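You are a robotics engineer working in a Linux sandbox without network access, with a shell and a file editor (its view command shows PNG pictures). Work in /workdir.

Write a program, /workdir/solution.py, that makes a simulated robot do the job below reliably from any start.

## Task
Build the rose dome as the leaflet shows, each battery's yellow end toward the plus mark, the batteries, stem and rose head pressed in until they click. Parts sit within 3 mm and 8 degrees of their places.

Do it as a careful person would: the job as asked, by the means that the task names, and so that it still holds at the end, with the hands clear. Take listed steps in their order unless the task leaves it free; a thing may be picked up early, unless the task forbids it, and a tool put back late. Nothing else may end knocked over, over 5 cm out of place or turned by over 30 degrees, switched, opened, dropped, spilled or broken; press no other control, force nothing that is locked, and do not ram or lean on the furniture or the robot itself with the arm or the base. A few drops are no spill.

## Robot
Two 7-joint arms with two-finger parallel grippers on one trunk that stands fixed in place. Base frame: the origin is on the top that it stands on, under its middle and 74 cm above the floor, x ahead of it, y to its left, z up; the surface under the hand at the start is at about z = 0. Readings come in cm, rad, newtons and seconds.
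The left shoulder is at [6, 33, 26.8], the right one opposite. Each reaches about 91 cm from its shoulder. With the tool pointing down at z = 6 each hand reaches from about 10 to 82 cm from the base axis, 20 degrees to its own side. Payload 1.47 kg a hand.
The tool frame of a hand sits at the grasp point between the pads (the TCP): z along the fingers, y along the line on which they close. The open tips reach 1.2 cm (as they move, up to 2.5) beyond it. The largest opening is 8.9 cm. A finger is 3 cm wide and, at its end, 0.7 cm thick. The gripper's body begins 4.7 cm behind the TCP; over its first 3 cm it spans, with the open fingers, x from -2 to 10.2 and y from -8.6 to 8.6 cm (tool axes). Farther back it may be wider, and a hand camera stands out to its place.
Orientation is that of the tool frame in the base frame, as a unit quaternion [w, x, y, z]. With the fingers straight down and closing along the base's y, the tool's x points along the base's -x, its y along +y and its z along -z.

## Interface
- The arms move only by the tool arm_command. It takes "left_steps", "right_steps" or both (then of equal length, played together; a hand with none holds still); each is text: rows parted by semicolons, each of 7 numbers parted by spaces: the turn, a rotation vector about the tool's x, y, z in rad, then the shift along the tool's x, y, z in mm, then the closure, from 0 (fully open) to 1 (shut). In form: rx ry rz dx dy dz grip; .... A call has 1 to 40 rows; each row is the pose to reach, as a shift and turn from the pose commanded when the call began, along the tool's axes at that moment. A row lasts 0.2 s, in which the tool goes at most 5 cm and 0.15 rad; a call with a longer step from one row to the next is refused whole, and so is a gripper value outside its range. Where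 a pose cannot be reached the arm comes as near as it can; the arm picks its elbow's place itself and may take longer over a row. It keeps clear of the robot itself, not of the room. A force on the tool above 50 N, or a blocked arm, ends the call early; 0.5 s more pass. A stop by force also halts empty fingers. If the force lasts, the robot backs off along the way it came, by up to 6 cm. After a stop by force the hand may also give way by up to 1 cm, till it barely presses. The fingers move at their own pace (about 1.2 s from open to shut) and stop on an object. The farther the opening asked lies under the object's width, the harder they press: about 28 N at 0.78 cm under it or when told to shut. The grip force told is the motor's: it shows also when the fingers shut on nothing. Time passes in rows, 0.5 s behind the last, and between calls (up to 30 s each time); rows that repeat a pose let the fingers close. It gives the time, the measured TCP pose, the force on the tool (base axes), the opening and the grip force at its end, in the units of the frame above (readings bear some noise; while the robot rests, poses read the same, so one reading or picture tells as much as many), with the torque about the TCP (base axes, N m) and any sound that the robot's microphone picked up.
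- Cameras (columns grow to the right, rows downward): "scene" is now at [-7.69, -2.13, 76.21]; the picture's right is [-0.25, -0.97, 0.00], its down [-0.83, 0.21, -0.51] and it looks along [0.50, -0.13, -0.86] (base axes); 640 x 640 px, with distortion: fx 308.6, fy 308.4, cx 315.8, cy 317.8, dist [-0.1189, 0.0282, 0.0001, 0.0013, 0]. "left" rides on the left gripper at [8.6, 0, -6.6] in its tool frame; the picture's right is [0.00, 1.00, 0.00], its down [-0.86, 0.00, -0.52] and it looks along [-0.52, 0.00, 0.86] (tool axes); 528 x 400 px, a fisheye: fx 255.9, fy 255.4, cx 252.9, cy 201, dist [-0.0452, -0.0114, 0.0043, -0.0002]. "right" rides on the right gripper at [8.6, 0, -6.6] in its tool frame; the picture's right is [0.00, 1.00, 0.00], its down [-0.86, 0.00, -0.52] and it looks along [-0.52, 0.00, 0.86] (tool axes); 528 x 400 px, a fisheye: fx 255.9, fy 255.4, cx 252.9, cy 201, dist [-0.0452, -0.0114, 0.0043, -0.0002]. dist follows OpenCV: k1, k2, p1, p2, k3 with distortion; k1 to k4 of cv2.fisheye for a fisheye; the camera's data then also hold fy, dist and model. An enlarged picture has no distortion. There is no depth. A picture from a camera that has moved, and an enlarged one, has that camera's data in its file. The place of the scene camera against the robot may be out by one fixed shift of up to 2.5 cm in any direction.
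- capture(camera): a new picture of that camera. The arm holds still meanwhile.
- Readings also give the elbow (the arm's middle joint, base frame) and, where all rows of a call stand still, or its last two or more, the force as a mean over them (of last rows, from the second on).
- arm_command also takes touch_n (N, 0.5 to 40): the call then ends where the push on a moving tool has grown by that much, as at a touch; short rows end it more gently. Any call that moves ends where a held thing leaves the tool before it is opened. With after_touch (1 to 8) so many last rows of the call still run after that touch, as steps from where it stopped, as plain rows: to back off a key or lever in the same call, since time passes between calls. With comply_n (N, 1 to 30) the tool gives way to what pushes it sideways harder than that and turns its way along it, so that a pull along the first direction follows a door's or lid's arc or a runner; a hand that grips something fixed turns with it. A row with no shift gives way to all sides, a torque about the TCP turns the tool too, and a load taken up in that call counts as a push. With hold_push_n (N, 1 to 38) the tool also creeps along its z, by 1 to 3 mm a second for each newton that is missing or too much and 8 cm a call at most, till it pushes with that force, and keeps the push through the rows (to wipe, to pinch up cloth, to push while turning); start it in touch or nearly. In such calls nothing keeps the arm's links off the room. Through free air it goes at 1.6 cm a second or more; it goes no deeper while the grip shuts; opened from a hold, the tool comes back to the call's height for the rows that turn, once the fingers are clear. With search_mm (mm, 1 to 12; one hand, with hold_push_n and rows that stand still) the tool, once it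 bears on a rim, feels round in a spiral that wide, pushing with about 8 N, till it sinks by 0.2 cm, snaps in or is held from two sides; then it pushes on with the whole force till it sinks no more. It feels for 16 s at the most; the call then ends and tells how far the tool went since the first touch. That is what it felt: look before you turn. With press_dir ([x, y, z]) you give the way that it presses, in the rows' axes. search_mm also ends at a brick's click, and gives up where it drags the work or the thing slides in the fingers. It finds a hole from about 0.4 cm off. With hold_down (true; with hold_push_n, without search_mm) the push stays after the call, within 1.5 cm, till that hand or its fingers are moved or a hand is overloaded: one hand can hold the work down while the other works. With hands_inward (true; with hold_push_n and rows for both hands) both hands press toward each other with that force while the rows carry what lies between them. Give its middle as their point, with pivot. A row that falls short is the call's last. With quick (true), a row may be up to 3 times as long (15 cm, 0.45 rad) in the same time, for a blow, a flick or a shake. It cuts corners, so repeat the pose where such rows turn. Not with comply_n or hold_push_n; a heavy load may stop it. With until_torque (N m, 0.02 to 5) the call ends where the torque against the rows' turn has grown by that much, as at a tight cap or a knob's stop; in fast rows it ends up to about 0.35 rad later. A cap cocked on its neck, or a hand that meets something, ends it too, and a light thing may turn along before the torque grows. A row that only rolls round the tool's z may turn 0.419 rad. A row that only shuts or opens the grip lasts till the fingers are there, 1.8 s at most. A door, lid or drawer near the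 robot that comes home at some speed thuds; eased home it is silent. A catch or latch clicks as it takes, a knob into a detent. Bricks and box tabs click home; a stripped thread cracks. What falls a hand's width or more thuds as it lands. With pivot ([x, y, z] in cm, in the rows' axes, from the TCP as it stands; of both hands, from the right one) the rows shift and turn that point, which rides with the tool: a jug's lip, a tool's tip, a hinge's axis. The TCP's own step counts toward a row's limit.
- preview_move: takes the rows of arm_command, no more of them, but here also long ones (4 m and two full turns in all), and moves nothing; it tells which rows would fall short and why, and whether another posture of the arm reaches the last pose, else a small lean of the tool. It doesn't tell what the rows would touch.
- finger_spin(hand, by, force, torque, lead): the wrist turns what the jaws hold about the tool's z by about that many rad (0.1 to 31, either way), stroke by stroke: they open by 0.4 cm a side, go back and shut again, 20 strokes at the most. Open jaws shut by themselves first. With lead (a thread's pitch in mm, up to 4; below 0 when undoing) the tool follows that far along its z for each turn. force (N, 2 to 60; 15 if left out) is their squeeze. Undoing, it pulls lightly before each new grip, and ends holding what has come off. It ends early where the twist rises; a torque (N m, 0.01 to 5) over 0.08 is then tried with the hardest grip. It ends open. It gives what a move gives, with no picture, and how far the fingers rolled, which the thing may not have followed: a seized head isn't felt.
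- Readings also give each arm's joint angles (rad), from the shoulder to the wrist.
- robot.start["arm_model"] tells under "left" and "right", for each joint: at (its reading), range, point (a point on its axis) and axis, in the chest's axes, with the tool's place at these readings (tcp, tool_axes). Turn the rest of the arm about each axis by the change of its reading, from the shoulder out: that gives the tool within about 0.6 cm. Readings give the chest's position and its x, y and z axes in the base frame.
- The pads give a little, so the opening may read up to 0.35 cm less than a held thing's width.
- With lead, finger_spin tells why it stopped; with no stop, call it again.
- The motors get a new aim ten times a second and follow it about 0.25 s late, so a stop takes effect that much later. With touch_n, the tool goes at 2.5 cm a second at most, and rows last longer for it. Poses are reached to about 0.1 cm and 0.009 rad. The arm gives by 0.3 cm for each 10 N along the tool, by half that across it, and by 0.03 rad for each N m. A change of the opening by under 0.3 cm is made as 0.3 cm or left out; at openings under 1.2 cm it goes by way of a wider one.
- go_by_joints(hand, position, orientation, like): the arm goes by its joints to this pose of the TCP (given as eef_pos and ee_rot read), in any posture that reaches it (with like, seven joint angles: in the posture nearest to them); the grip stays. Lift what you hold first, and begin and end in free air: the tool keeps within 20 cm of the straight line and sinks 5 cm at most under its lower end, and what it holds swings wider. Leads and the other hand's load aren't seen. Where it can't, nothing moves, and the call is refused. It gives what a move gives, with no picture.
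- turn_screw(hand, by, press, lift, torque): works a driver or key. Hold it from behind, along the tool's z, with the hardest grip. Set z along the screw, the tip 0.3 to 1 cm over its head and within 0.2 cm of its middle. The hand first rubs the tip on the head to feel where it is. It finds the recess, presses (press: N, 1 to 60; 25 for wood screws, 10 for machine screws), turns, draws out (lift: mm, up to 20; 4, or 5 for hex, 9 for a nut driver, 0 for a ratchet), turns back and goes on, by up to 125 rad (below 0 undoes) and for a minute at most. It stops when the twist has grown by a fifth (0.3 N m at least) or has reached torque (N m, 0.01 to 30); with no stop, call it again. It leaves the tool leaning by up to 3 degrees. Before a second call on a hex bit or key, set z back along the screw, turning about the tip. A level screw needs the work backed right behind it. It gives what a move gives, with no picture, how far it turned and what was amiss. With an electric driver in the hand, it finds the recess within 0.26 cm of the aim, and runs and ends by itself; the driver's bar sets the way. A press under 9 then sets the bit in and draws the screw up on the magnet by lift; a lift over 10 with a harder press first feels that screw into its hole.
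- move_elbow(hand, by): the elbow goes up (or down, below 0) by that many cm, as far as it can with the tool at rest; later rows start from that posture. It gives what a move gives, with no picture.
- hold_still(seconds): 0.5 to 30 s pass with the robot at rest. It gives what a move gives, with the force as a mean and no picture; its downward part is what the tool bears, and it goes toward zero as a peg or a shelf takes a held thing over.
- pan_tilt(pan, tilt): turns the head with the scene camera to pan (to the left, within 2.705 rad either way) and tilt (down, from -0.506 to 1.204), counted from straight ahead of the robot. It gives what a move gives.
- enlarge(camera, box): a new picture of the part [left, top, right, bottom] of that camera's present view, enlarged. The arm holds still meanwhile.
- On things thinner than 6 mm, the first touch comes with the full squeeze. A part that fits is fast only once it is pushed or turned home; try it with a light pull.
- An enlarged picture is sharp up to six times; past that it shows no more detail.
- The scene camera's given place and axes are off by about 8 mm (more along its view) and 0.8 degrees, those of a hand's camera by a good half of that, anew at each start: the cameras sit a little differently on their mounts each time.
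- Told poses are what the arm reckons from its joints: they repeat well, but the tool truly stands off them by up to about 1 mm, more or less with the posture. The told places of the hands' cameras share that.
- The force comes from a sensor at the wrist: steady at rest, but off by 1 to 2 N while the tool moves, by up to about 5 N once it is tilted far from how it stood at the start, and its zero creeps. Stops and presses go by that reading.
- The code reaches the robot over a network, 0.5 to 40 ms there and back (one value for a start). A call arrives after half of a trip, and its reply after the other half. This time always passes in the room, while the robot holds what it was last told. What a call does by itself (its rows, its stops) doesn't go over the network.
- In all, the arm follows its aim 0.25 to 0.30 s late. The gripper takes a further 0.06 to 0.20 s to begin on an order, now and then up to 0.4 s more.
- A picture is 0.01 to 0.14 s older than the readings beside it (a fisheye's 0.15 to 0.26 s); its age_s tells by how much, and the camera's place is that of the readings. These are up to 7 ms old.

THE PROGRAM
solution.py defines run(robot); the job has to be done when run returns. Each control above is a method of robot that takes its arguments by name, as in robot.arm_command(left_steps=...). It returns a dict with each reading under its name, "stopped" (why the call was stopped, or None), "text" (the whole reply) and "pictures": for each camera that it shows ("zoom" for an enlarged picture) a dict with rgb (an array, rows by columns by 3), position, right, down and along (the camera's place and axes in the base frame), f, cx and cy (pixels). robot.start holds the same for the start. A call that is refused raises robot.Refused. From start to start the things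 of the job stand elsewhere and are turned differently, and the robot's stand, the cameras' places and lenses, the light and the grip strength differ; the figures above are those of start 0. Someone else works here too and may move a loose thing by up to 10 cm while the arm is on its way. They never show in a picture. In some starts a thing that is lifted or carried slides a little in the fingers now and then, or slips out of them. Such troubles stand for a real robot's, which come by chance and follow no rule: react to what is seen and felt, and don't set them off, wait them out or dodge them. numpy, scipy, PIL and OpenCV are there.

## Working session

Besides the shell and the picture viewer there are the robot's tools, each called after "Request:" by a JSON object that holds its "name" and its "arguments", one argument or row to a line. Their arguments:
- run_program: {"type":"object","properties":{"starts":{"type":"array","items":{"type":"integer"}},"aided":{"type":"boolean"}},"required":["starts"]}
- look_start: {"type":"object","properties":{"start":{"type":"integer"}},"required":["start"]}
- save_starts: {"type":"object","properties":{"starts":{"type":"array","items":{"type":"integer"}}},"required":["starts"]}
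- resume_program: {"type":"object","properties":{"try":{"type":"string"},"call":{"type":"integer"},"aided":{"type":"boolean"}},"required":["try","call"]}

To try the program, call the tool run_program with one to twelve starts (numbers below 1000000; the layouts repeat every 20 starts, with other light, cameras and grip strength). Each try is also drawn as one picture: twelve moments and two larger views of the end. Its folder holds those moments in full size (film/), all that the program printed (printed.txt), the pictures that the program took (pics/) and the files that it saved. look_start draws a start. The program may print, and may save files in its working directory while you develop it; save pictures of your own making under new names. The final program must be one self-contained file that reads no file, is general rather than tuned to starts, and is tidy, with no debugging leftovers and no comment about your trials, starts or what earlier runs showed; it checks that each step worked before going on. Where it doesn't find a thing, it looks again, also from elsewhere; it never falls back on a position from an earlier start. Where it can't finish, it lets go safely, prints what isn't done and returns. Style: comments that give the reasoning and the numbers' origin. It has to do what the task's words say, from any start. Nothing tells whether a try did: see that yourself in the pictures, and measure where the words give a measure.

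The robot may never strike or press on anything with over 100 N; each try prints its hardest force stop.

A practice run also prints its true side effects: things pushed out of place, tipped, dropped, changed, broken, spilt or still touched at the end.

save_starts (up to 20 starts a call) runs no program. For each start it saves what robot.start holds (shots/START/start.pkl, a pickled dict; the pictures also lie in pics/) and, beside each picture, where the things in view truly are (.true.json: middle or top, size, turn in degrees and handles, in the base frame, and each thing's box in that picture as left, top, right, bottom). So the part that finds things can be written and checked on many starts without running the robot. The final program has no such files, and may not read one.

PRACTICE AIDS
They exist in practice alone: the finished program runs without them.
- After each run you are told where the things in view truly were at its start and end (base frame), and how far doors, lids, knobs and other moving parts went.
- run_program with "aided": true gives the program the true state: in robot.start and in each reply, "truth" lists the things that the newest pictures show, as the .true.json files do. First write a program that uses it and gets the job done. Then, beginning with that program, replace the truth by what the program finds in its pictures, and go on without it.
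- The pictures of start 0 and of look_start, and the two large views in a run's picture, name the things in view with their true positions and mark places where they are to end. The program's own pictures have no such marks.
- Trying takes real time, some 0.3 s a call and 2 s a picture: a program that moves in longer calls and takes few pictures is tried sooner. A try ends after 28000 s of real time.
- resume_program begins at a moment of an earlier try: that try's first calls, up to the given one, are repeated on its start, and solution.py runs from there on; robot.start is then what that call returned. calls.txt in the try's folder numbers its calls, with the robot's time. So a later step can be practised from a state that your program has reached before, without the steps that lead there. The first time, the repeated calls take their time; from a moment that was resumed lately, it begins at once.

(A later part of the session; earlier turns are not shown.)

```bash
cd /workdir && cat dev/y_dev.py; grep -n 'def ' dev/h_job.py
```

```text
# dev helpers
import pickle, time, sys
from PIL import Image
np.set_printoptions(precision=2,suppress=True,linewidth=220,legacy='1.25')
_log=[None,0,time.process_time()]
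def log(*a):
    if _log[0] is None: _log[0]=open('log.txt','a')
    print(*a,file=_log[0],flush=True)
def keep(name,view):
    d={k:((v.p,v.R) if isinstance(v,Pose) else v) for k,v in view.__dict__.items() if k not in('shades','rgb')}
    Image.fromarray(view.rgb).save(name+'.png'); pickle.dump(d,open(name+'.pkl','wb'))
def load(name):
    v=View.__new__(View); d=pickle.load(open(name,'rb'))
    v.__dict__={k:(Pose(*x) if k in('told','camera','tool') and x is not None else x) for k,x in d.items()}; v.__dict__.setdefault('gap',8.88); v.__dict__.setdefault('load',())
    if 'rgb' not in d: v.rgb=np.array(Image.open(name[:-4]+'.png').convert('RGB'))
    return v
def draw(view,pose,outline,name=None,im=None,col=(255,0,255)):
    im=view.rgb.copy() if im is None else im
    for u in in_picture(view,pose,outline)[1]: cv2.circle(im,(int(round(u[0]*16)),int(round(u[1]*16))),20,col,-1,cv2.LINE_AA,4)
    if name: Image.fromarray(im).save(name+'.png')
    return im
def show(name,views,marks):
    _log[1]+=1; name='%03d_%s'%(_log[1],name.split()[-1] if ' ' not in name else name.split('_')[0]+'_'+name.split()[-1])
    views=views if isinstance(views,list) else [views]; ims=[]
    for k,v in enumerate(views):
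        keep(f'v{name}{k}',v); im=v.rgb.copy()
        for j,(p,o) in enumerate(marks): draw(v,p,o,im=im,col=((255,0,255),(0,255,255))[j%2])
        ims.append(cv2.resize(im,(528,528)))
    Image.fromarray(np.hstack(ims)).save(f's{name}.jpg',quality=85); pickle.dump([(p.p,p.R) for p,_ in marks],open(f'm{name}.pkl','wb')); log('  [%s cpu %.0f]'%(name,time.process_time()-_log[2]))
def log_things(c):
    log('things',[(t.name.split()[-1],t.pose and t.place.round(1).tolist()) for t in c.things])
def _pp(p): return p and (p.p,p.R)
def checkpoint(j,part):
    k=j.parts.index(part)
    pickle.dump(dict(clock=j.last['clock'],yaw=j.base_yaw,things=[(_pp(t.pose),_pp(t.seat),t.last_place) for t in j.things],
        hands=[(_pp(h.mount),_pp(h.camera),_pp(h.aim),h.closure) for h in j.hands]),open(f'cp{k}.pkl','wb'))
def resumed(j):
    import glob,os
    if j.last['clock']<1: return False
    d=pickle.load(open('/workdir/resume.pkl','rb')); P=lambda x:x and Pose(*x)
    for t,(a,b,c) in zip(j.things,d['things']): t.pose,t.seat,t.last_place=P(a),P(b),c
    for h,(a,b,c,e) in zip(j.hands,d['hands']): h.mount,h.camera,h.aim,h.closure=P(a),P(b),P(c),e
    j.base_yaw=d['yaw']; j.blind=False; j.calibrated=True; return True

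import os
def start_no():
    try: return int(os.getcwd().split('start')[-1].split('/')[0])
    except Exception: return -1
def true_of(j,part,near,hand):
    T=[t for t in j.robot.capture(camera='scene').get('truth',[])+j.robot.capture(camera=hand.name).get('truth',[]) if t['name'].split()[-1]==part.name.split()[-1]]
    return min(T,key=lambda t:length((np.array(t['centre'])-near)[:2]),default=None)
def shake_off(j,hand,rnd,side=4.5,tilt=.6):
    part=hand.part; hand.glide(hand.aim*Pose([0,rnd.uniform(-side,side),0]))
    c=hand.aim(hand.held.p); w=unit(rnd.normal(size=3)*[1,1,0])*rnd.uniform(.3,1)*tilt*(not part.heavy)
    ends=[(Pose(c,rot(rot(a*UP)@w))*hand.aim.shifted(-c)).shifted(.7*UP) for a in ROUND]
    cost=hand.postures([[hand.aim,hand.aim.toward(e,.5),e] for e in ends],hand.gap)[0]
    if np.isfinite(cost.min()): hand.go([[ends[rnd.choice(np.flatnonzero(np.isfinite(cost)))]]])
    hand.part=None; part.last_place=c
    hand.closure=float(np.clip(1-(hand.gap+1.5)/FULL_GAP,0,1)); v=rnd.normal(size=3)*[.35,.35,0]
    hand.send([hand.aim.shifted(v*k) for k in range(1,5)]); log('DROPPED',part.name,c,w); return c
def experiment(j):
    import traceback
    n=start_no(); log('start',n,os.getcwd())
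    if 2000<=n<3000: return forced(j,n)
    if not 1000<=n<2000: return False
    rnd=np.random.default_rng(n); j.survey(); P=j.parts
    def truth(part,hand):
        t=true_of(j,part,part.last_place,hand); log('TRUE',part.name,t and (t['centre'],t['tilt'])); return t
    f0=j.find
    def find(part):
        try: f0(part)
        finally: truth(part,j.hands[int(part.last_place[1]<0)])
    j.find=find
    for k in [(5,7,10,4),(6,3,5,4),(10,7,6,3),(3,10,4,5)][n//100%4]:
      part=P[k]
      try:
        log('=====',part.name,j.last['clock'])
        for _ in range(3):
            hand=j.take(part,j.ways_aside)
            if hand is None: log('TROUBLE no take'); break
            hand.go([[w[0].shifted(rnd.uniform(4,12)*UP)*hand.held.inverse()] for w in j.ways_aside(part,3) if abs(w[0].p[1])<42])
            c=shake_off(j,hand,rnd,1,1.5); j.let_go(); j.find(part)
            if part.pose.tilt>.6: break
        for _ in range(3):
            try:
                j.let_go()
                if part.pose is None: j.find(part)
                if part is j.stem:
                    j.build_in(part); truth(part,j.builder[0])
                else: j.stand_up(part)
                log('TROUBLE none: RECOVERED',part.name); break
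            except Trouble as e:
                log('TROUBLE',repr(e))
                if isinstance(e,Lost): j.record(part,None)
      except Exception as e: log('TROUBLE',traceback.format_exc()[-600:]); j.let_go()
    return True

def forced(j,n):
    """Whole build with forced drops; parts chosen by the hundreds digit."""
    rnd=np.random.default_rng(n); P=j.parts; g=n//100%10
    todo={0:[4,5,6,10],1:[0,3,5,7],2:[1,4,7,8],3:[2,3,6,10],4:[4,5],5:[3,6,7,10]}.get(g) or list(rnd.choice([0,1,2,3,4,5,6,7,8,10],4,replace=False))
    p0,f0,b0=j.put_in,j.find,j.build_in
    def truth(part):
        t=true_of(j,part,part.last_place,j.hands[int(part.last_place[1]<0)]); log('TRUE',part.name,t and (t['centre'],t['tilt']))
    def find(part):
        try: f0(part)
        finally: truth(part)
    def put_in(hand):
        part=hand.part; k=P.index(part)
        if k not in todo: return p0(hand)
        todo.remove(k); now=hand.aim*hand.held; s=min(rnd.uniform(0,1.15),1)*(k!=10 or .6); z=max(now.p[2],6)+s*(j.build_top()+4-6)*(k!=10 or .6)
        c=at_height(now.p+s*(j.base.place-now.p),z)
        hand.go([[upright(c+d*UP,a)*Pose(R=now.R)*hand.held.inverse()] for a in ROUND for d in (0,6)],[d for a in ROUND for d in (0,6)])
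        shake_off(j,hand,rnd,.1,1.5*(k!=2 or .3)); raise Lost(part,'was dropped')
    def build_in(part):
        if j.last['clock']>2600: raise j.robot.Refused('dev time is up')
        b0(part)
    j.find,j.put_in,j.build_in=find,put_in,build_in
    return False
def verdict(j):
    T=j.robot.capture(camera='scene').get('truth',[]); B=[t for t in T if t['name'].endswith('base')]
    if not B: return
    B=B[0]; out=[]
    for t in T:
        nm=t['name'].split()[-1]; per={'ring':45,'pair':180,'trio':120,'star':72,'bow':180,'battery':360}.get(nm)
        if per or nm in('cover','stem','head','dome'):
            out.append('%s z%.1f%s%s'%(nm,t['centre'][2],' y%d'%wrap(t['yaw']-B['yaw'],per) if per else ' d%.1f'%length(np.subtract(t['centre'],B['centre'])[:2]),' t%d'%t['tilt'] if t['tilt']>1 and nm!='battery' else ''))
    log('VERDICT',', '.join(out))
6:def rising(tool):
13:def approach(tool):
22:    def build(self):
50:    def build_in(self, part):
62:    def fetch(self, part, ends):
72:    def make_way(self, part, ends):
84:    def free_seats(self, part):
88:    def build_top(self):
91:    def ways_in(self, part):
97:    def ways_aside(self, part, count=1, R=None):
118:    def reach(self, hand, ways, gap, touched):
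124:    def touched(self, part):
128:    def finger_room(self, part, ignore=()):
140:    def plan(self, part, ends, ignore=()):
159:    def take(self, part, ends):
213:    def gauge_held(self, hand):
234:    def landmarks(self):
244:        def mound(eye):
252:    def gauge_base(self, views, whole, top):
266:    def mind_leaves(self, views):
278:    def line_up(self, hand, part):
293:    def sink(self, hand, goal, till=-0.8, force=3, step=0.4):
301:    def lower(self, hand, pose):
324:    def press(self, hand, clicks):
341:    def withdrawn(self, hand):
346:    def release(self, hand, part, opening):
354:    def put_in(self, hand):
373:    def view_built(self, part):
400:    def inspect(self, part):
415:    def centre_dome(self, pose):
426:    def shift_dome(self, pose, by):
454:    def put_aside(self, part):
463:    def set_down(self, hand, ends):
480:    def stand_up(self, part):
492:    def turn_over(self, part):
502:    def crest(self, part):
507:    def fingertip(self, part, paths, sides):
520:    def tip_over(self, part):
531:    def drag_out(self, part):
552:    def let_go(self):
563:    def stand_back(self):
572:def run(robot):
```

```bash
cd /workdir && sed -n 1,232p dev/h_job.py
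```

```text
# ---------------------------------------------------------------- the job

ATTEMPTS = 7


def rising(tool):
    """The way up by 1 cm in the plane of the pads."""
    across = tool.R[:, 1]
    way = UP - across * across[2]
    return way / way[2]


def approach(tool):
    """The way to a grip: from where the fingers clear the part, along them, then down between them."""
    over = tool.shifted(2 * rising(tool))
    return [over.shifted(-5.2 * tool.axis), over, tool]


class Job(Cell):
    """Builds the dome, part by part: take it, line it up, lower it, press it, look at it."""

    def build(self):
        if not resumed(self):   #D
            self.survey()   #D
        self.survey()   #F
        for part in self.parts:
            if part.seat: continue   #D
            checkpoint(self, part)   #D
            lost = None
            for attempt in range(ATTEMPTS):
                try:
                    log("=====", part.name, self.last["clock"])   #D
                    if attempt:
                        self.let_go()
                    if lost:
                        self.find(lost)
                    for earlier in self.parts[:self.parts.index(part)]:
                        if earlier.seat is None:   # it has had to come off again
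                            self.build_in(earlier)
                    self.build_in(part)
                    break
                except Trouble as trouble:
                    print(f"{part.name}: {trouble}")
                    log("TROUBLE", part.name, trouble)   #D
                    lost = trouble.thing if isinstance(trouble, Lost) else None
            else:
                part.seat = None
                raise Trouble(f"the {part.name} would not go in")

    def build_in(self, part):
        if part.seat is None:
            for thing in (self.base, part):
                if thing.pose is None:
                    self.find(thing)
            for other in self.parts[:self.parts.index(part):-1]:
                if other.pose and self.on_base(other) and not self.put_aside(other):
                    raise Trouble(f"no hand has room to take the {other.name} off the base")
            self.stand_up(part)
            self.put_in(self.fetch(part, self.ways_in))
        self.inspect(part)

    def fetch(self, part, ends):
        """Take a part, making room for that if need be; gives the hand."""
        hand = self.take(part, ends)
        if hand is None:
            self.make_way(part, ends)
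            hand = self.take(part, ends)
        if hand is None:
            raise Trouble("no hand has room to take it and bring it down where it belongs")
        return hand

    def make_way(self, part, ends):
        """Set a neighbour aside that is in the way, or else bring the part itself into the open."""
        loose = [other for other in self.parts
                 if other.pose and not other.seat and (other is not self.stem or other.askew)]
        loose.sort(key=lambda other: length(other.place - part.place))
        in_the_way = [other for other in loose[:4] if other is not part and self.plan(part, ends(part), [other])]
        if not any(self.put_aside(other) for other in in_the_way + [part] * (part in loose)):
            if part in loose and not part.heavy and not self.on_base(part):
                self.drag_out(part)

    # ---- choosing

    def free_seats(self, part):
        taken = [other.seat.p for other in self.built()[1:] if other.name == part.name]
        return [seat for seat in part.seats() if all(length(seat.p - p) > 1 for p in taken)]

    def build_top(self):
        return max(thing.top + (thing.seat.p[2] if thing.seat else 0) for thing in self.built())

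    def ways_in(self, part):
        """The part's last stretch to each of its seats, from 2 cm over all that is built so far."""
        seats = [self.base.pose * seat for seat in self.free_seats(part)]
        over = 2.0 if part.hold is part.usual else 4.5   # other holds have the fingers lower than its foot
        return [[Pose(at_height(seat.p, self.build_top() + over), seat.R), seat] for seat in seats]

    def ways_aside(self, part, count=1, R=None):
        """Its last stretch to so many bare patches of the table, near by and in easy reach, in eight turns.

        It comes to lie as it lay before, or else with the axes R.
        """
        pose = part.pose or self.origin
        pose = pose if R is None else Pose(pose.p, R)
        place = pose(part.middle)
        spots = np.mgrid[20:51:2.5, -50:51:2.5, 1:2].reshape(3, -1).T
        # Tall things need a wider berth than flat ones: the gripper's body is 8 cm wider than the fingers.
        room = np.min([np.minimum(distance(spots), distance(spots + 9 * UP) - 8 * (distance(spots + 9 * UP) < 14))
                       for distance in self.obstacles([part])[1:]], 0)
        room = np.minimum(room, length(spots[:, None, :2] - FEET).min(1) - 15)
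        merit, ends = np.minimum(room, part.core + 8) - 0.03 * (length(spots - place) + length(spots - 35 * X)), []
        foot = pose.shifted(-at_height(place, part.lowest(pose)))
        for _ in range(count):
            spot = spots[merit.argmax()]
            merit[length(spots - spot) < 12] = -np.inf
            ends += [upright(at_height(spot, 0), turn) * foot for turn in ROUND[::2]]
        return [[end.shifted(6 * UP), end] for end in ends]

    def reach(self, hand, ways, gap, touched):
        """What each of the tool's ways costs this hand, with the other one parked."""
        keys = np.round([[*way[-1].p, *way[-1].R.ravel()] for way in ways], 2) + 0.0
        _, first, back = np.unique(keys, axis=0, return_index=True, return_inverse=True)
        return hand.postures([ways[i] for i in first], gap, touched, other=False)[0][back.ravel()]

    def touched(self, part):
        """What the hand comes near on purpose when it takes the part."""
        return [thing for thing in self.things if thing.pose and self.on_base(thing)] if self.on_base(part) else [part]

    def finger_room(self, part, ignore=()):
        """For each grip, the room round the fingers while they close."""
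        fingers = np.vstack([finger_spheres(gap) for gap in np.linspace(np.mean(part.widths), part.wide, 3)])
        takes = [part.pose * grip for grip, _ in part.grips]
        # Raised by 0.45 cm, so that what the part stands on does not count as being in the way.
        places = np.array([take.p + 0.45 * UP for take in takes])
        spheres = placed(places, np.array([take.R for take in takes]), fingers)
        room = room_left(spheres, self.obstacles(self.touched(part) + list(ignore)))
        lowest = spheres[np.arange(len(takes)), (spheres[..., 2] - spheres[..., 3]).argmin(1)]
        over_floor = np.array([z - radius - 0.45 - self.floor(np.array([x, y, z])) for x, y, z, radius in lowest])
        return np.where(over_floor > (-0.12 if part.askew else -0.3), room, -1)

    def plan(self, part, ends, ignore=()):
        """The hands and grips (by number) that can take the part and bring it down one of ends, the best first."""
        takes = [approach(part.pose * grip)[::2] for grip, _ in part.grips]
        puts = [[pose * grip for pose in way] for grip, _ in part.grips for way in ends]
        room = self.finger_room(part, ignore)
        own = np.array([cost for _, cost in part.grips]) + 12 * np.maximum(0, 0.55 - room) + 2.5 * part.tries
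        own[room < -0.15] = np.inf
        options = []
        for hand in self.hands:
            costs = own + self.reach(hand, takes, part.wide, self.touched(part) + list(ignore))
            if np.isfinite(costs).any():
                costs += self.reach(hand, puts, np.mean(part.widths), self.built()).reshape(len(takes), -1).min(1)
                options += [(cost, hand, k) for k, cost in enumerate(costs) if np.isfinite(cost)]
        options.sort(key=lambda option: option[0])
        log("plan", part.name, len(options), [(round(c, 1), h.name[0], round(float(np.arcsin(-part.grips[k][0].R[2, 0])), 2), room[k].round(2)) for c, h, k in options[:3]])   #D
        return [option[1:] for option in options]

    # ---- taking

    def take(self, part, ends):
        """Look at the part, grip it and lift it; gives the hand, or None if there is no room for that.

        ends(part) gives the ways down which the part is to go afterwards.
        """
        on_base = self.on_base(part)
        options = self.plan(part, ends(part))
        hand = options[0][0] if options else self.hands[int(part.place[1] < 0)]
        self.mind_dome(hand)
        if part is not self.dome and not part.askew and self.vacant(part, part.place):
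            self.glance(hand, part)
        for _ in range(3):
            before, room = part.pose, self.finger_room(part)
            for hand, k in self.plan(part, ends(part))[:6]:
                hand.set_gap(part.loose if on_base and part.hold is part.usual else part.wide)
                grip = part.grips[k][0]
                way = approach(before * grip)[::2]
                views = self.sight(hand, way[0], part.extent(before), way, self.touched(part))
                if views:
                    hand.glide(way[0])
                    break
            else:
                return None
            pose, score = part.gauge_built(views, before) if on_base and part.green else part.gauge(views, before)
            show(f"take_{part.name}", views, [(pose, part.outline)])   #D
            log("gauge", pose.p, "moved", pose.p - before.p, "yaw %.1f tilt %.1f score %.2f" % (np.degrees(pose.yaw), np.degrees(pose.tilt), score))   #D
            if score < part.seen:
                part.tries[k] += 1
                part.misses.append(part.place)
                raise Lost(part)
            self.record(part, pose)
            # The grip was chosen for the rough pose; it holds good if the exact one is much the same.
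            if (length(pose(grip.p) - before(grip.p)) < 1.2 and length(rotvec(pose.R @ before.R.T)) < 0.4
                    and self.finger_room(part)[k] > min(0.3, room[k] - 0.1)):
                break
        part.tries[k] += 1
        hover, over, tool = approach(part.pose * grip)
        hand.glide(hover)
        # Reaching for the foot of a fallen part, the fingers may come down on its leaves or loops a little early.
        if (hand.follow([over, tool], step=0.5, touch_n=5)
                and hand.pose.p[2] - tool.p[2] > (0.25 if part.hold is part.usual else 0.45)):
            raise Trouble("the fingers met something on their way down")
        hand.set_gap(part.squeeze)
        log("closed", hand.gap, hand.reading("finger_force"), "off", hand.pose.p - tool.p, "F", hand.force)   #D
        if not hand.grips(part):
            raise Trouble(f"the fingers closed to {hand.gap:.1f} cm, and not on it")
        hand.part, hand.held, self.origin = part, hand.pose.inverse() * part.pose, part.pose
        part.pose, part.misses = None, []
        if on_base:
            hand.glide(tool.shifted((self.build_top() + 2 - self.origin.p[2]) * UP), step=1.2)
        else:
            hand.glide(over, hover, step=1.2)
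        return hand

    def gauge_held(self, hand):
        """See how the part sits in the fingers now."""
        part = hand.part
        points = hand.held(part.held_outline(hand.held.inverse()(hand.camera.p))[:, :3])
        middle, radius = points.mean(0), length(points - points.mean(0)).max()
        here = hand.aim
        if part.green:
            hand.follow([self.backdrop(hand, here(middle), radius + 0.3)])
        view = hand.shot(hand.pose(points), 1.5)
        log("backdrop", hand.aim.p - here.p)   #D
        hand.glide(here)
        guess = view.tool * hand.held
        view.load = ()
        pose, score = part.gauge_held(view, guess)
        show(f"held_{part.name}", view, [(pose, part.held_outline)])   #D
        log("held", (pose.p - guess.p) @ view.tool.R, np.degrees(rotvec(pose.R @ guess.R.T) @ view.tool.R), "score %.2f" % score, "gap", hand.gap)   #D
        if score >= SEEN:
            hand.held = view.tool.inverse() * pose

    # ---- building in
```

```bash
cd /workdir && sed -n 232,590p dev/h_job.py
```

```text
    # ---- building in

    def landmarks(self):
        """Outlines in the base's frame: one by which the build is found, and that of its free top."""
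        if not self.cover.seat:
            return base_outline, base_outline
        if self.dome.seat:
            return (moved(self.dome.seat, knob_outline),) * 2
        if not self.stem.seat:
            return moved(self.cover.seat, cover_outline), post_outline
        moss = moved(self.cover.seat, moss_outline)

        def mound(eye):
            return np.vstack([moss(eye), plinth_outline(eye)])
        bare = self.built()[-1]
        if bare is self.stem or bare.height + bare.top < 11:
            low = POST_TOP + 0.6 if bare is self.stem else bare.height + 1.9
            return mound, lambda eye: shaft_outline(low, self.stem.height + STEM_LENGTH, eye)
        return mound, mound

    def gauge_base(self, views, whole, top):
        turn = 0.05 if whole is base_outline else FIXED
        standing = upright(at_height(self.base.pose.p, 0), self.base.pose.yaw)
        pose, score = locate(views, whole, [standing], 1.6, [0.3, 0.3, 0.04, FIXED, FIXED, turn])
        if score < 0.7 * SEEN:   # the build itself hides much of it
            show("lost_base", views, [(pose, whole)])   #D
            raise Lost(self.base)
        exact, share = fit(views, top, pose, [0.08, 0.08, 0.03, FIXED, FIXED, FIXED], 0.15)
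        show("base", views, [(pose, whole), (exact, top)])   #D
        log("base", pose.p, "moved", pose.p - self.base.pose.p, "yaw %.1f score %.2f" % (np.degrees(pose.yaw), score), "top", exact.p - pose.p, "%.2f" % share)   #D
        self.record(self.base, exact if share > 0.5 else pose)
        if not self.rose.seat:
            self.mind_leaves(views)

    def mind_leaves(self, views):
        """Whatever touches the upper leaves may turn the lower ones; then all from there up count as loose again."""
        # The task allows 8 degrees, and the measure may be 3 off.
        poses = {part: part.twist(views, part.pose, np.pi / part.turns, np.radians(5))
                 for part in self.leaves if part.seat}
        lowest = next((part for part, pose in poses.items() if pose), None)
        if lowest:
            for part, pose in poses.items():
                if part.height >= lowest.height:
                    part.seat, part.pose = None, pose or part.pose
            raise Trouble(f"the {lowest.name} sits turned on the stem")

    def line_up(self, hand, part):
        """Bring the part over the best of its seats and measure both; gives that seat."""
        seats = self.free_seats(part)
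        ways = [[pose * hand.held.inverse() for pose in way] for way in self.ways_in(part)]
        costs = self.reach(hand, ways, hand.gap, self.built())
        points = self.base.pose(np.vstack([all_round(outline) for outline in self.landmarks()]))
        for i in np.argsort(costs)[:4]:
            views = np.isfinite(costs[i]) and self.sight(hand, ways[i][0], points, ways[i], self.built())
            if views:
                self.gauge_base(views, *self.landmarks())
                self.gauge_held(hand)
                hand.glide(ways[i][0])
                return seats[i]
        raise Trouble("there is no room to bring it over the base")

    def sink(self, hand, goal, till=-0.8, force=3, step=0.4):
        """Go straight down, at most till so far over goal; True if the load bears on something first."""
        if hand.aim.p[2] < goal.p[2] + till:
            return False
        stopped = hand.follow([Pose(at_height(hand.aim.p, goal.p[2] + till), goal.R)], step=step, touch_n=force)
        if stopped: log("lowered", hand.pose.p - goal.p, "F", hand.force - getattr(self, "unloaded", 0), "M", hand.reading("moment"), hand.gap, force)   #D
        return bool(stopped)

    def lower(self, hand, pose):
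        """Lower the part to pose, feeling for the way in where it lands on a rim. True when it is down."""
        part = hand.part
        goal, clicks = pose * hand.held.inverse(), self.clicks
        hand.glide(Pose(at_height(goal.p, hand.aim.p[2]), goal.R))
        self.unloaded = hand.force
        # The force reads up to 2 N off while the tool moves, so a first light touch may be none.
        if all(self.sink(hand, goal, part.lead + 0.4, force) for force in (3, 5)):
            return False
        for force in part.pushes:
            # A stop takes 0.25 s, so the rim is passed slowly.
            bears = self.sink(hand, goal, part.lead - 0.5, force, 0.15) or self.sink(hand, goal, force=force, step=0.3)
            over = hand.pose.p[2] - goal.p[2]
            if self.clicks > clicks or not bears or over < part.slack:
                return bears or self.clicks > clicks
            if over > part.lead - 0.6 and force == 6:   # a mere graze would have given way to that
                hand.send([hand.aim] * 3, hold_push_n=5, search_mm=3, press_dir=hand.downward)
                log("SEARCH", hand.pose.p - goal.p, self.last["text"][:0], self.last["stopped"])   #D
                if self.clicks > clicks:
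                    return True
        # Held askew, it may jam on its guide; it goes on from there when it is pressed, or by itself when let go.
        return over < part.lead - (0.6 if part.click else 1.0)

    def press(self, hand, clicks):
        """Push down in steps of up to 8 N till the part clicks; 40 N is more than any of them needs."""
        # A push from a bent arm also pushes toward its shoulder; the aim is moved against that.
        out = hand.aim.p - hand.chain.shoulder
        sway = out * [1, 1, 0] * out[2] / (out[:2] @ out[:2])
        for _ in range(26):
            felt = hand.force - self.unloaded
            if self.clicks > clicks or felt[2] > 40:
                break
            sink = 0.03 * min(8, 44 - felt[2])
            stopped = hand.send([hand.aim.shifted(sink * (sway - UP) + 0.01 * felt * [1, 1, 0])])
            log("  press", hand.pose.p, hand.force - self.unloaded, hand.gap)   #D
            if stopped:
                break
        hand.send([Pose(hand.pose.p, hand.aim.R)])
        return self.clicks > clicks

    def withdrawn(self, hand):
        """The tool's pose raised in the plane of the pads, till the fingers are 2 cm over the build."""
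        lowest = hand.aim(finger_spheres(hand.gap)[:, :3])[:, 2].min() - 0.35
        return hand.aim.shifted(max(self.build_top() + 2 - lowest, 0) * rising(hand.aim))

    def release(self, hand, part, opening):
        """Open the fingers. Where they may be under the part, they back out level before they go up."""
        hand.set_gap(opening)
        if part.hold is not part.usual:
            eased = hand.aim.shifted(0.25 * UP)
            hand.follow([eased, eased.shifted(-4 * heading(bearing(eased.axis)))], step=0.4, touch_n=4)
            part.hold_by(part.usual)

    def put_in(self, hand):
        """Carry the hand's part to the base, low over the table, set it in its place and let go."""
        part = hand.part
        for _ in range(3):
            seat, clicks = self.line_up(hand, part), self.clicks
            above = hand.aim
            try:
                down = self.lower(hand, self.base.pose * seat) and (not part.click or self.press(hand, clicks))
            except Lost:   # it has slid out right over its place, so that is where it is looked for
                down = True
            if down:
                hand.part, part.seat, part.fast = None, seat, self.clicks > clicks
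                self.record(part, self.base.pose * seat)
                self.release(hand, part, part.loose)
                self.builder = hand, self.base.pose.inverse() * self.withdrawn(hand)
                return hand.glide(self.withdrawn(hand), step=1.5)
            hand.glide(Pose(at_height(hand.aim.p, above.p[2]), hand.aim.R), step=1.0)
        raise Trouble("it does not go home")

    def view_built(self, part):
        """The pose in which a part is seen in the build, with the hand clear of it; from up to three sides."""
        hand, above = self.builder
        if part is self.dome:   # from nearer than 14 cm to its axis, its shoulder shows right beside its foot
            out = at_height(above(hand.camera.p), 0)
            above = above.shifted(14 * unit(out) - out)
        # The base is light and goes along with whatever steers a part, so it is measured in the same pictures.
        marks = (plinth_outline,) * 2 if part is self.dome else () if self.dome.seat else self.landmarks()
        points = np.vstack([self.base.pose(all_round(mark)) for mark in marks]
                           + [part.extent(part.pose)] * (part is not self.dome))
        sights = (self.sight(hand, self.base.pose * Pose(R=rot(turn * UP)) * above, points)
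                  for turn in (0, 0.8, -0.8, 1.6, -1.6, np.pi))
        found = []
        for views in islice(filter(None, sights), 3):
            if marks:
                self.gauge_base(views, *marks)
            pose, score = part.gauge_built(views, part.pose)
            show(f"inspect_{part.name}", views, [(pose, part.outline)])   #D
            log("inspect", pose.p - part.pose.p, "turn %.1f score %.2f" % (np.degrees(length(rotvec(pose.R @ part.pose.R.T))), score))   #D
            found.append((score, self.base.pose.inverse() * pose))
            if score > (0.6 if part is self.dome else 0.44):
                break
        if not found:
            raise Trouble(f"there is no room to look at the {part.name} in its place")
        score, pose = max(found, key=lambda one: one[0])
        return self.base.pose * pose if score >= part.seen else None

    def inspect(self, part):
        """See that the part stays in its place; if not, it counts as loose again."""
        pose = self.view_built(part)
        if pose is None:
            part.seat = None
            raise Lost(part)
        off, turn = pose.p - part.pose.p, length(rotvec(pose.R @ part.pose.R.T))
        if max(length(off[:2]), abs(off[2])) > part.play or turn > np.radians(5.5) or part.click and not part.fast:
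            part.seat, part.pose = None, pose
            raise Trouble(f"it sits loose, {length(off):.1f} cm and {np.degrees(turn):.0f} degrees off its place")
        if self.dome.seat:
            self.centre_dome(pose if part is self.dome else self.view_built(self.dome))
        if part is not self.parts[-1]:
            self.glance(self.builder[0], self.base)

    def centre_dome(self, pose):
        """Nothing guides the dome, and the bow may drag it; it has to be seen well within the task's 3 mm."""
        for allowed in (0.16, 0.19, 0.22, 0.25):
            if pose is None:
                raise Trouble("the dome's foot is not to be seen on the base")
            if length((pose.p - self.dome.pose.p)[:2]) < allowed:
                return
            self.shift_dome(pose, (self.dome.pose.p - pose.p) * [1, 1, 0])
            pose = self.view_built(self.dome)
        raise Trouble("the dome does not stay in the middle of the base")

    def shift_dome(self, pose, by):
        """Lift the dome a little by the top of its knob, across the bow's loops, and shift it."""
        hand, dome = self.builder[0], self.dome
        pose = upright(pose.p, self.base.pose.yaw)
        options = grips([0, np.pi], LEANS[:5], FLANGE + 1.55, KNOB_TOP - 0.6, 2.1)
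        ways = [approach(pose * grip)[::2] for grip, _ in options]
        k = np.argmin(self.reach(hand, ways, dome.wide, self.built()) + [cost for _, cost in options])
        hand.set_gap(dome.wide)
        views = self.sight(hand, ways[k][0], dome.extent(pose), ways[k], self.built())
        if not views:
            raise Trouble("there is no room to take the dome by its knob")
        # The knob is measured itself, so that closing on it does not move the dome.
        knob, score = fit(views, knob_outline, pose, [0.1, 0.1, 0.03, FIXED, FIXED, FIXED])
        show("knob", views, [(knob, knob_outline)])   #D
        hover, over, tool = approach((knob if score >= SEEN else pose) * options[k][0])
        hand.glide(hover)
        if not hand.follow([over, tool], step=0.5, touch_n=5):
            hand.set_gap(0)
            foot = hand.pose.inverse()(pose.p)
            log("SHIFT", by, knob.p - pose.p, round(score, 2), hand.gap, hand.pose.p - tool.p)   #D
            hand.glide(tool.shifted(0.4 * UP), step=0.2)
            hand.align(foot, pose.p + by)
            self.sink(hand, tool, step=0.15)
            hand.set_gap(dome.wide)
        hand.glide(over, hover, step=1.5)

    # ---- putting aside

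    def put_aside(self, part):
        """Bring a part to a bare patch of the table; False if there is no room to take it."""
        log("MAKE WAY", part.name)   #D
        hand = self.take(part, self.ways_aside)
        if hand:
            self.gauge_held(hand)
            self.set_down(hand, self.ways_aside(part))
        return hand is not None

    def set_down(self, hand, ends):
        """Put what the hand holds down at the end of one of these ways of the part, or else elsewhere, and go up."""
        part = hand.part
        spare = self.ways_aside(part, 5)
        ways = [[pose * hand.held.inverse() for pose in way] for way in ends + spare]
        costs = [20 * way[-1].tilt + 0.7 * part.lowest(way[-1]) + 6 * (way in spare) for way in ends + spare]
        chosen = hand.go(ways, costs, touched=self.boards)
        # With no way to anywhere, it is at least lowered onto what is under it.
        end = hand.aim.shifted(-part.lowest(hand.aim * hand.held) * UP) if chosen is None else ways[chosen][-1]
        self.sink(hand, end, -0.8 if part.lowest(end * hand.held) < 1.5 else 0)
        self.record(part, hand.pose * hand.held)
        hand.part = None
        self.release(hand, part, part.wide)
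        part.lies(None)
        hand.follow(approach(hand.aim)[:1], step=1.5)
        self.overhead(hand, part.place)

    def stand_up(self, part):
        """Bring a fallen part back on its foot: from upside down onto its side, and from there upright."""
        for _ in range(6):
            if part.pose.tilt < STANDING or part.hold is part.sideways:
                return
            if part.hold is part.overturned:
                self.turn_over(part)
            else:
                self.tip_over(part)
            self.find(part)
        raise Trouble("it does not come to stand on its foot")

    def turn_over(self, part):
        """Take it by its foot, lean the hand far over and let go low over the table; its weight does the rest."""
        hand = self.fetch(part, self.ways_aside)
        # The farther it leans, the higher the hand has to stay for its body to clear the table.
        leans = (-1.3, -1.15, -1.0) if hand.held.axis[0] > 0 else (0.85, 0.75, 0.6)
        self.set_down(hand, [[pose.shifted(higher * UP) for pose in way] for lean in leans
                             for way in self.ways_aside(part, 2, pointing_down(0, lean) @ hand.held.R)
                             for higher in (0.6, 1.6, 2.6, 3.6, 4.6)])
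        log("turned over", np.degrees(part.pose.tilt), part.pose.p)   #D

    def crest(self, part):
        """The middle of what is highest of a part."""
        points = part.extent(part.pose)
        return points[points[:, 2] > points[:, 2].max() - 0.2].mean(0)

    def fingertip(self, part, paths, sides):
        """Bring shut fingers to the start of one of these paths of their tip; gives the hand and its further way."""
        tools = grips(sides, LEANS, 0, 0.3, 0)
        ways = [[tool.shifted(point) for point in path] for path in paths for tool, _ in tools]
        self.record(part, None)
        for hand in self.hands[::1 if part.last_place[1] > 0 else -1]:
            self.park(hand.other)
            hand.set_gap(0)
            chosen = hand.go(ways, [2 * rank + cost for rank in range(len(paths)) for _, cost in tools], need=0.3)
            if chosen is not None:
                return hand, ways[chosen][1:]
        raise Trouble("no hand has room to put a finger to it")

    def tip_over(self, part):
        """Stroke the top of a part that lies on its side toward its foot."""
        way, top, floor = -heading(bearing(part.pose.axis)), self.crest(part), self.floor(part.place)
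        # The tips pass over it once it stands; 1.5 cm take it well past its balance.
        top[2] = floor + max(part.extent(Pose())[:, 2].max() + 0.15, 0.75 * (top[2] - floor))
        path = top + [6 * UP - 3.5 * way, -3.5 * way, 1.5 * way]
        hand, sweep = self.fingertip(part, [path], bearing(way) + ROUND[::4])
        hand.follow(sweep, step=0.3, touch_n=3)
        log("tipped", top, hand.pose.p - sweep[-1].p)   #D
        hand.glide(hand.aim.shifted(6 * UP))

    def drag_out(self, part):
        """Draw a part 8 cm toward the open table by a fingertip on its top; the pad holds better than the table."""
        top, spheres = self.crest(part), part.spheres(part.pose)
        around = self.obstacles([part])[1:] + [hand.column() for hand in self.hands]
        pulls = 8 * heading(ROUND)
        midway, end = (room_left(spheres + np.pad(share * pulls, ((0, 0), (0, 1)))[:, None], around)
                       for share in (0.4, 1))
        merit = np.minimum(end, 10) + 3 * np.minimum(midway, 0) - 0.1 * length(top + pulls - 35 * X)
        # Set down a little toward the open side, the tip keeps off what the part lies against.
        paths = [top + [6 * UP + pull / 4, pull / 18, pull] for pull in pulls[np.argsort(-merit)[:4]]]
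        hand, (touch, end) = self.fingertip(part, paths, ROUND[::2])
        hand.glide(touch.shifted(UP))
        if self.sink(hand, touch, step=0.2):
            start = hand.aim
            hand.send([start.shifted(share * (end.p - touch.p)) for share in np.linspace(0, 1, 25)],
                      hold_push_n=4, press_dir=hand.downward)
            part.last_place = part.last_place + hand.pose.p - start.p
            log("dragged", start.p - touch.p, hand.pose.p - start.p, hand.force)   #D
        hand.glide(hand.aim.shifted(6 * UP))
        self.find(part)

    def let_go(self):
        """After trouble: put back what a hand holds, open the fingers and go up."""
        for hand in self.hands:
            if hand.part:
                hand.follow([hand.aim.shifted(UP)])
                self.set_down(hand, [[self.origin.shifted(6 * UP), self.origin]])
            elif hand.pose.p[2] < 28:
                hand.set_gap(min(hand.gap + 1.2, FULL_GAP))
                hand.follow(approach(hand.aim)[1::-1], step=1.5)
                self.overhead(hand, hand.pose.p)

    def stand_back(self):
        """Leave both hands empty and out at the sides."""
        for step in (self.let_go, self.let_go, *(partial(self.park, hand) for hand in self.hands)):
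            try:
                step()
            except (Trouble, self.robot.Refused) as trouble:
                print(f"While standing back: {trouble}.")


def run(robot):
    job = Job(robot)
    try:
        if not experiment(job):   #D
            job.build()   #D
        job.build()   #F
    except (Trouble, robot.Refused) as trouble:
        print(f"Stopped: {trouble}.")
        log("GAVE UP", trouble)   #D
    job.stand_back()
    undone = [part.name for part in job.parts if part.seat is None]
    print(f"Not built in: {', '.join(undone)}." if undone else "The rose dome is built.")
    verdict(job)   #D
    log("END", job.last["clock"])   #D
```

```bash
cd /workdir && grep -l 'TRUE light ring.*, \(8[0-9]\|9[0-9]\))' runs/*/log.txt | while read f; do echo "== $f"; grep -E '^(size up light|TRUE light|tipped|turned over)|rest_ring' $f | cut -c1-120 | head -24; done | head -230; nproc
```

```text
== runs/048_start1008/log.txt
turned over 99.9704009206249 [ 29.96 -44.95   2.14]
  [079_rest_ring cpu 1077]
size up light ring [33.72 23.66  1.09] tilt 180 score 0.70
TRUE light ring None
turned over 99.5091712943149 [ 30.06 -47.33   2.25]
  [082_rest_ring cpu 1110]
size up light ring [ 44.02 -26.64   1.22] tilt 177 score 0.04
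  [083_rest_ring cpu 1136]
size up light ring [ 52.01 -29.7    3.68] tilt 90 score 0.17
  [084_rest_ring cpu 1161]
size up light ring [ 51.05 -24.64   1.3 ] tilt 175 score 0.03
  [086_rest_ring cpu 1186]
size up light ring [ 28.46 -46.44   1.05] tilt 176 score 0.06
  [087_rest_ring cpu 1213]
size up light ring [ 52.14 -29.11   2.73] tilt 84 score 0.15
  [088_rest_ring cpu 1240]
size up light ring [ 53.14 -24.18   1.14] tilt 179 score 0.02
  [090_rest_ring cpu 1269]
size up light ring [ 42.4  -34.74   1.37] tilt 178 score 0.06
  [091_rest_ring cpu 1298]
size up light ring [ 44.14 -29.31   1.11] tilt 178 score 0.04
  [092_rest_ring cpu 1327]
size up light ring [ 44.74 -29.9    1.24] tilt 179 score 0.03
  [095_rest_ring cpu 1355]
== runs/048_start1113/log.txt
  [008_rest_ring cpu 28]
size up light ring [57.49 34.12  1.03] tilt 180 score 0.77
TRUE light ring ([57.6, 34.0, 0.6], 180)
turned over 99.66971666689645 [39.97  4.97  2.4 ]
  [016_rest_ring cpu 60]
size up light ring [37.22 13.05  1.13] tilt 180 score 0.00
  [017_rest_ring cpu 83]
size up light ring [ 36.83 -11.03   2.83] tilt 177 score 0.11
  [018_rest_ring cpu 107]
size up light ring [35.63 -8.84  4.49] tilt 89 score 0.14
  [021_rest_ring cpu 130]
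size up light ring [30.75 -5.84  4.61] tilt 89 score 0.06
  [022_rest_ring cpu 153]
size up light ring [ 33.64 -10.32   2.81] tilt 171 score 0.17
  [024_rest_ring cpu 178]
size up light ring [ 58.05 -38.18   1.45] tilt 88 score 0.16
  [030_rest_ring cpu 203]
size up light ring [37.73 -8.54  1.08] tilt 176 score 0.13
  [031_rest_ring cpu 225]
size up light ring [35.21 -7.42  3.44] tilt 175 score 0.11
  [032_rest_ring cpu 248]
size up light ring [ 38.45 -13.91   3.07] tilt 177 score 0.15
  [035_rest_ring cpu 272]
size up light ring [ 30.5  -16.02   4.68] tilt 90 score 0.00
== runs/049_start2108/log.txt
  [034_rest_ring cpu 65]
size up light ring [30.02 32.32  1.13] tilt 180 score 0.00
  [035_rest_ring cpu 86]
size up light ring [32.13 17.62  2.78] tilt 177 score 0.05
  [036_rest_ring cpu 108]
size up light ring [42.65 17.62  2.74] tilt 178 score 0.01
  [037_rest_ring cpu 115]
size up light ring [46.54 45.28  3.07] tilt 90 score 0.52
TRUE light ring ([46.2, 45.6, 3.1], 90)
tipped 0 4.136300923699312 [-0.02 -0.03  0.04]
  [039_rest_ring cpu 137]
size up light ring [48.08 44.36  2.17] tilt 34 score 0.34
  [040_rest_ring cpu 156]
size up light ring [40.96 18.69  1.13] tilt 180 score 0.00
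  [044_rest_ring cpu 178]
size up light ring [29.13 40.41  2.29] tilt 86 score 0.18
  [045_rest_ring cpu 199]
size up light ring [25.75 39.52  1.23] tilt 176 score 0.07
  [046_rest_ring cpu 219]
size up light ring [25.98 39.19  1.55] tilt 172 score 0.13
  [048_rest_ring cpu 240]
size up light ring [53.94 44.88  2.28] tilt 91 score 0.14
  [049_rest_ring cpu 259]
size up light ring [29.57 42.39  1.04] tilt 178 score 0.06
== runs/049_start2319/log.txt
  [032_rest_ring cpu 50]
size up light ring [20.06  6.87  1.06] tilt 180 score 0.77
TRUE light ring ([20.0, 6.9, 0.6], 180)
turned over 91.27312924717283 [47.55  0.02  2.25]
  [035_rest_ring cpu 74]
size up light ring [47.49 -1.68  0.14] tilt 173 score 0.07
  [036_rest_ring cpu 94]
size up light ring [28.95  7.43  3.73] tilt 91 score 0.05
  [037_rest_ring cpu 113]
size up light ring [39.59 24.64  2.73] tilt 180 score 0.00
  [038_rest_ring cpu 132]
size up light ring [ 31.78 -26.13   2.22] tilt 90 score 0.15
  [039_rest_ring cpu 152]
size up light ring [ 33.17 -23.03   1.21] tilt 176 score 0.05
  [040_rest_ring cpu 173]
size up light ring [ 35.16 -26.81   2.51] tilt 90 score 0.14
  [041_rest_ring cpu 192]
size up light ring [55.81 34.3   1.18] tilt 177 score 0.03
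  [043_rest_ring cpu 210]
size up light ring [39.5  15.73  3.76] tilt 90 score 0.07
TRUE light ring ([47.4, -0.4, 2.1], 90)
  [045_rest_ring cpu 229]
size up light ring [35.24 25.62  2.33] tilt 89 score 0.04
  [046_rest_ring cpu 248]
== runs/054_start2521/log.txt
  [042_rest_ring cpu 55]
size up light ring [29.36 27.81  1.1 ] tilt 179 score 0.69
TRUE light ring None
turned over 73.787440264072 [22.45 50.04  5.76]
  [047_rest_ring cpu 99]
size up light ring [22.13 50.46  1.75] tilt 152 score 0.09
  [058_rest_ring cpu 131]
size up light ring [41.48 60.54  1.8 ] tilt 155 score 0.00
  [060_rest_ring cpu 162]
size up light ring [22.44 32.69  1.77] tilt 154 score 0.06
  [061_rest_ring cpu 191]
size up light ring [51.33 29.8   1.2 ] tilt 175 score 0.06
  [063_rest_ring cpu 220]
size up light ring [30.22 33.26  1.13] tilt 180 score 0.00
TRUE light ring ([23.3, 50.4, 2.1], 90)
  [079_rest_ring cpu 253]
size up light ring [33.4  45.26  2.02] tilt 143 score 0.12
  [080_rest_ring cpu 279]
size up light ring [45.53 60.8   1.8 ] tilt 155 score 0.00
TRUE light ring ([23.3, 50.4, 2.1], 90)
TRUE light ring ([23.3, 50.4, 2.1], 90)
  [106_rest_ring cpu 316]
size up light ring [33.47 69.34  2.11] tilt 90 score 0.22
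  [110_rest_ring cpu 335]
== runs/054_start2530/log.txt
  [036_rest_ring cpu 45]
size up light ring [37.41 14.45  7.07] tilt 157 score 0.99
TRUE light ring ([37.4, 14.2, 6.6], 23)
turned over 42.7146726963676 [29.98 -7.51  5.85]
  [041_rest_ring cpu 92]
size up light ring [24.58 -8.81  1.8 ] tilt 155 score 0.00
  [050_rest_ring cpu 123]
size up light ring [ 36.75 -13.71   1.8 ] tilt 155 score 0.00
  [051_rest_ring cpu 154]
size up light ring [ 48.89 -23.94   1.79] tilt 155 score 0.05
  [052_rest_ring cpu 185]
size up light ring [ 46.   -17.58   1.92] tilt 155 score 0.03
  [053_rest_ring cpu 215]
size up light ring [34.19 21.79  3.43] tilt 152 score 0.04
  [054_rest_ring cpu 245]
size up light ring [ 54.45 -20.23   2.46] tilt 86 score 0.18
  [055_rest_ring cpu 274]
size up light ring [43.73 25.54  1.13] tilt 180 score 0.00
  [057_rest_ring cpu 301]
size up light ring [42.95  9.59  3.28] tilt 155 score 0.12
TRUE light ring ([38.6, -8.8, 2.1], 90)
  [069_rest_ring cpu 334]
size up light ring [ 53.98 -18.49   0.83] tilt 87 score 0.21
  [070_rest_ring cpu 363]
2
```

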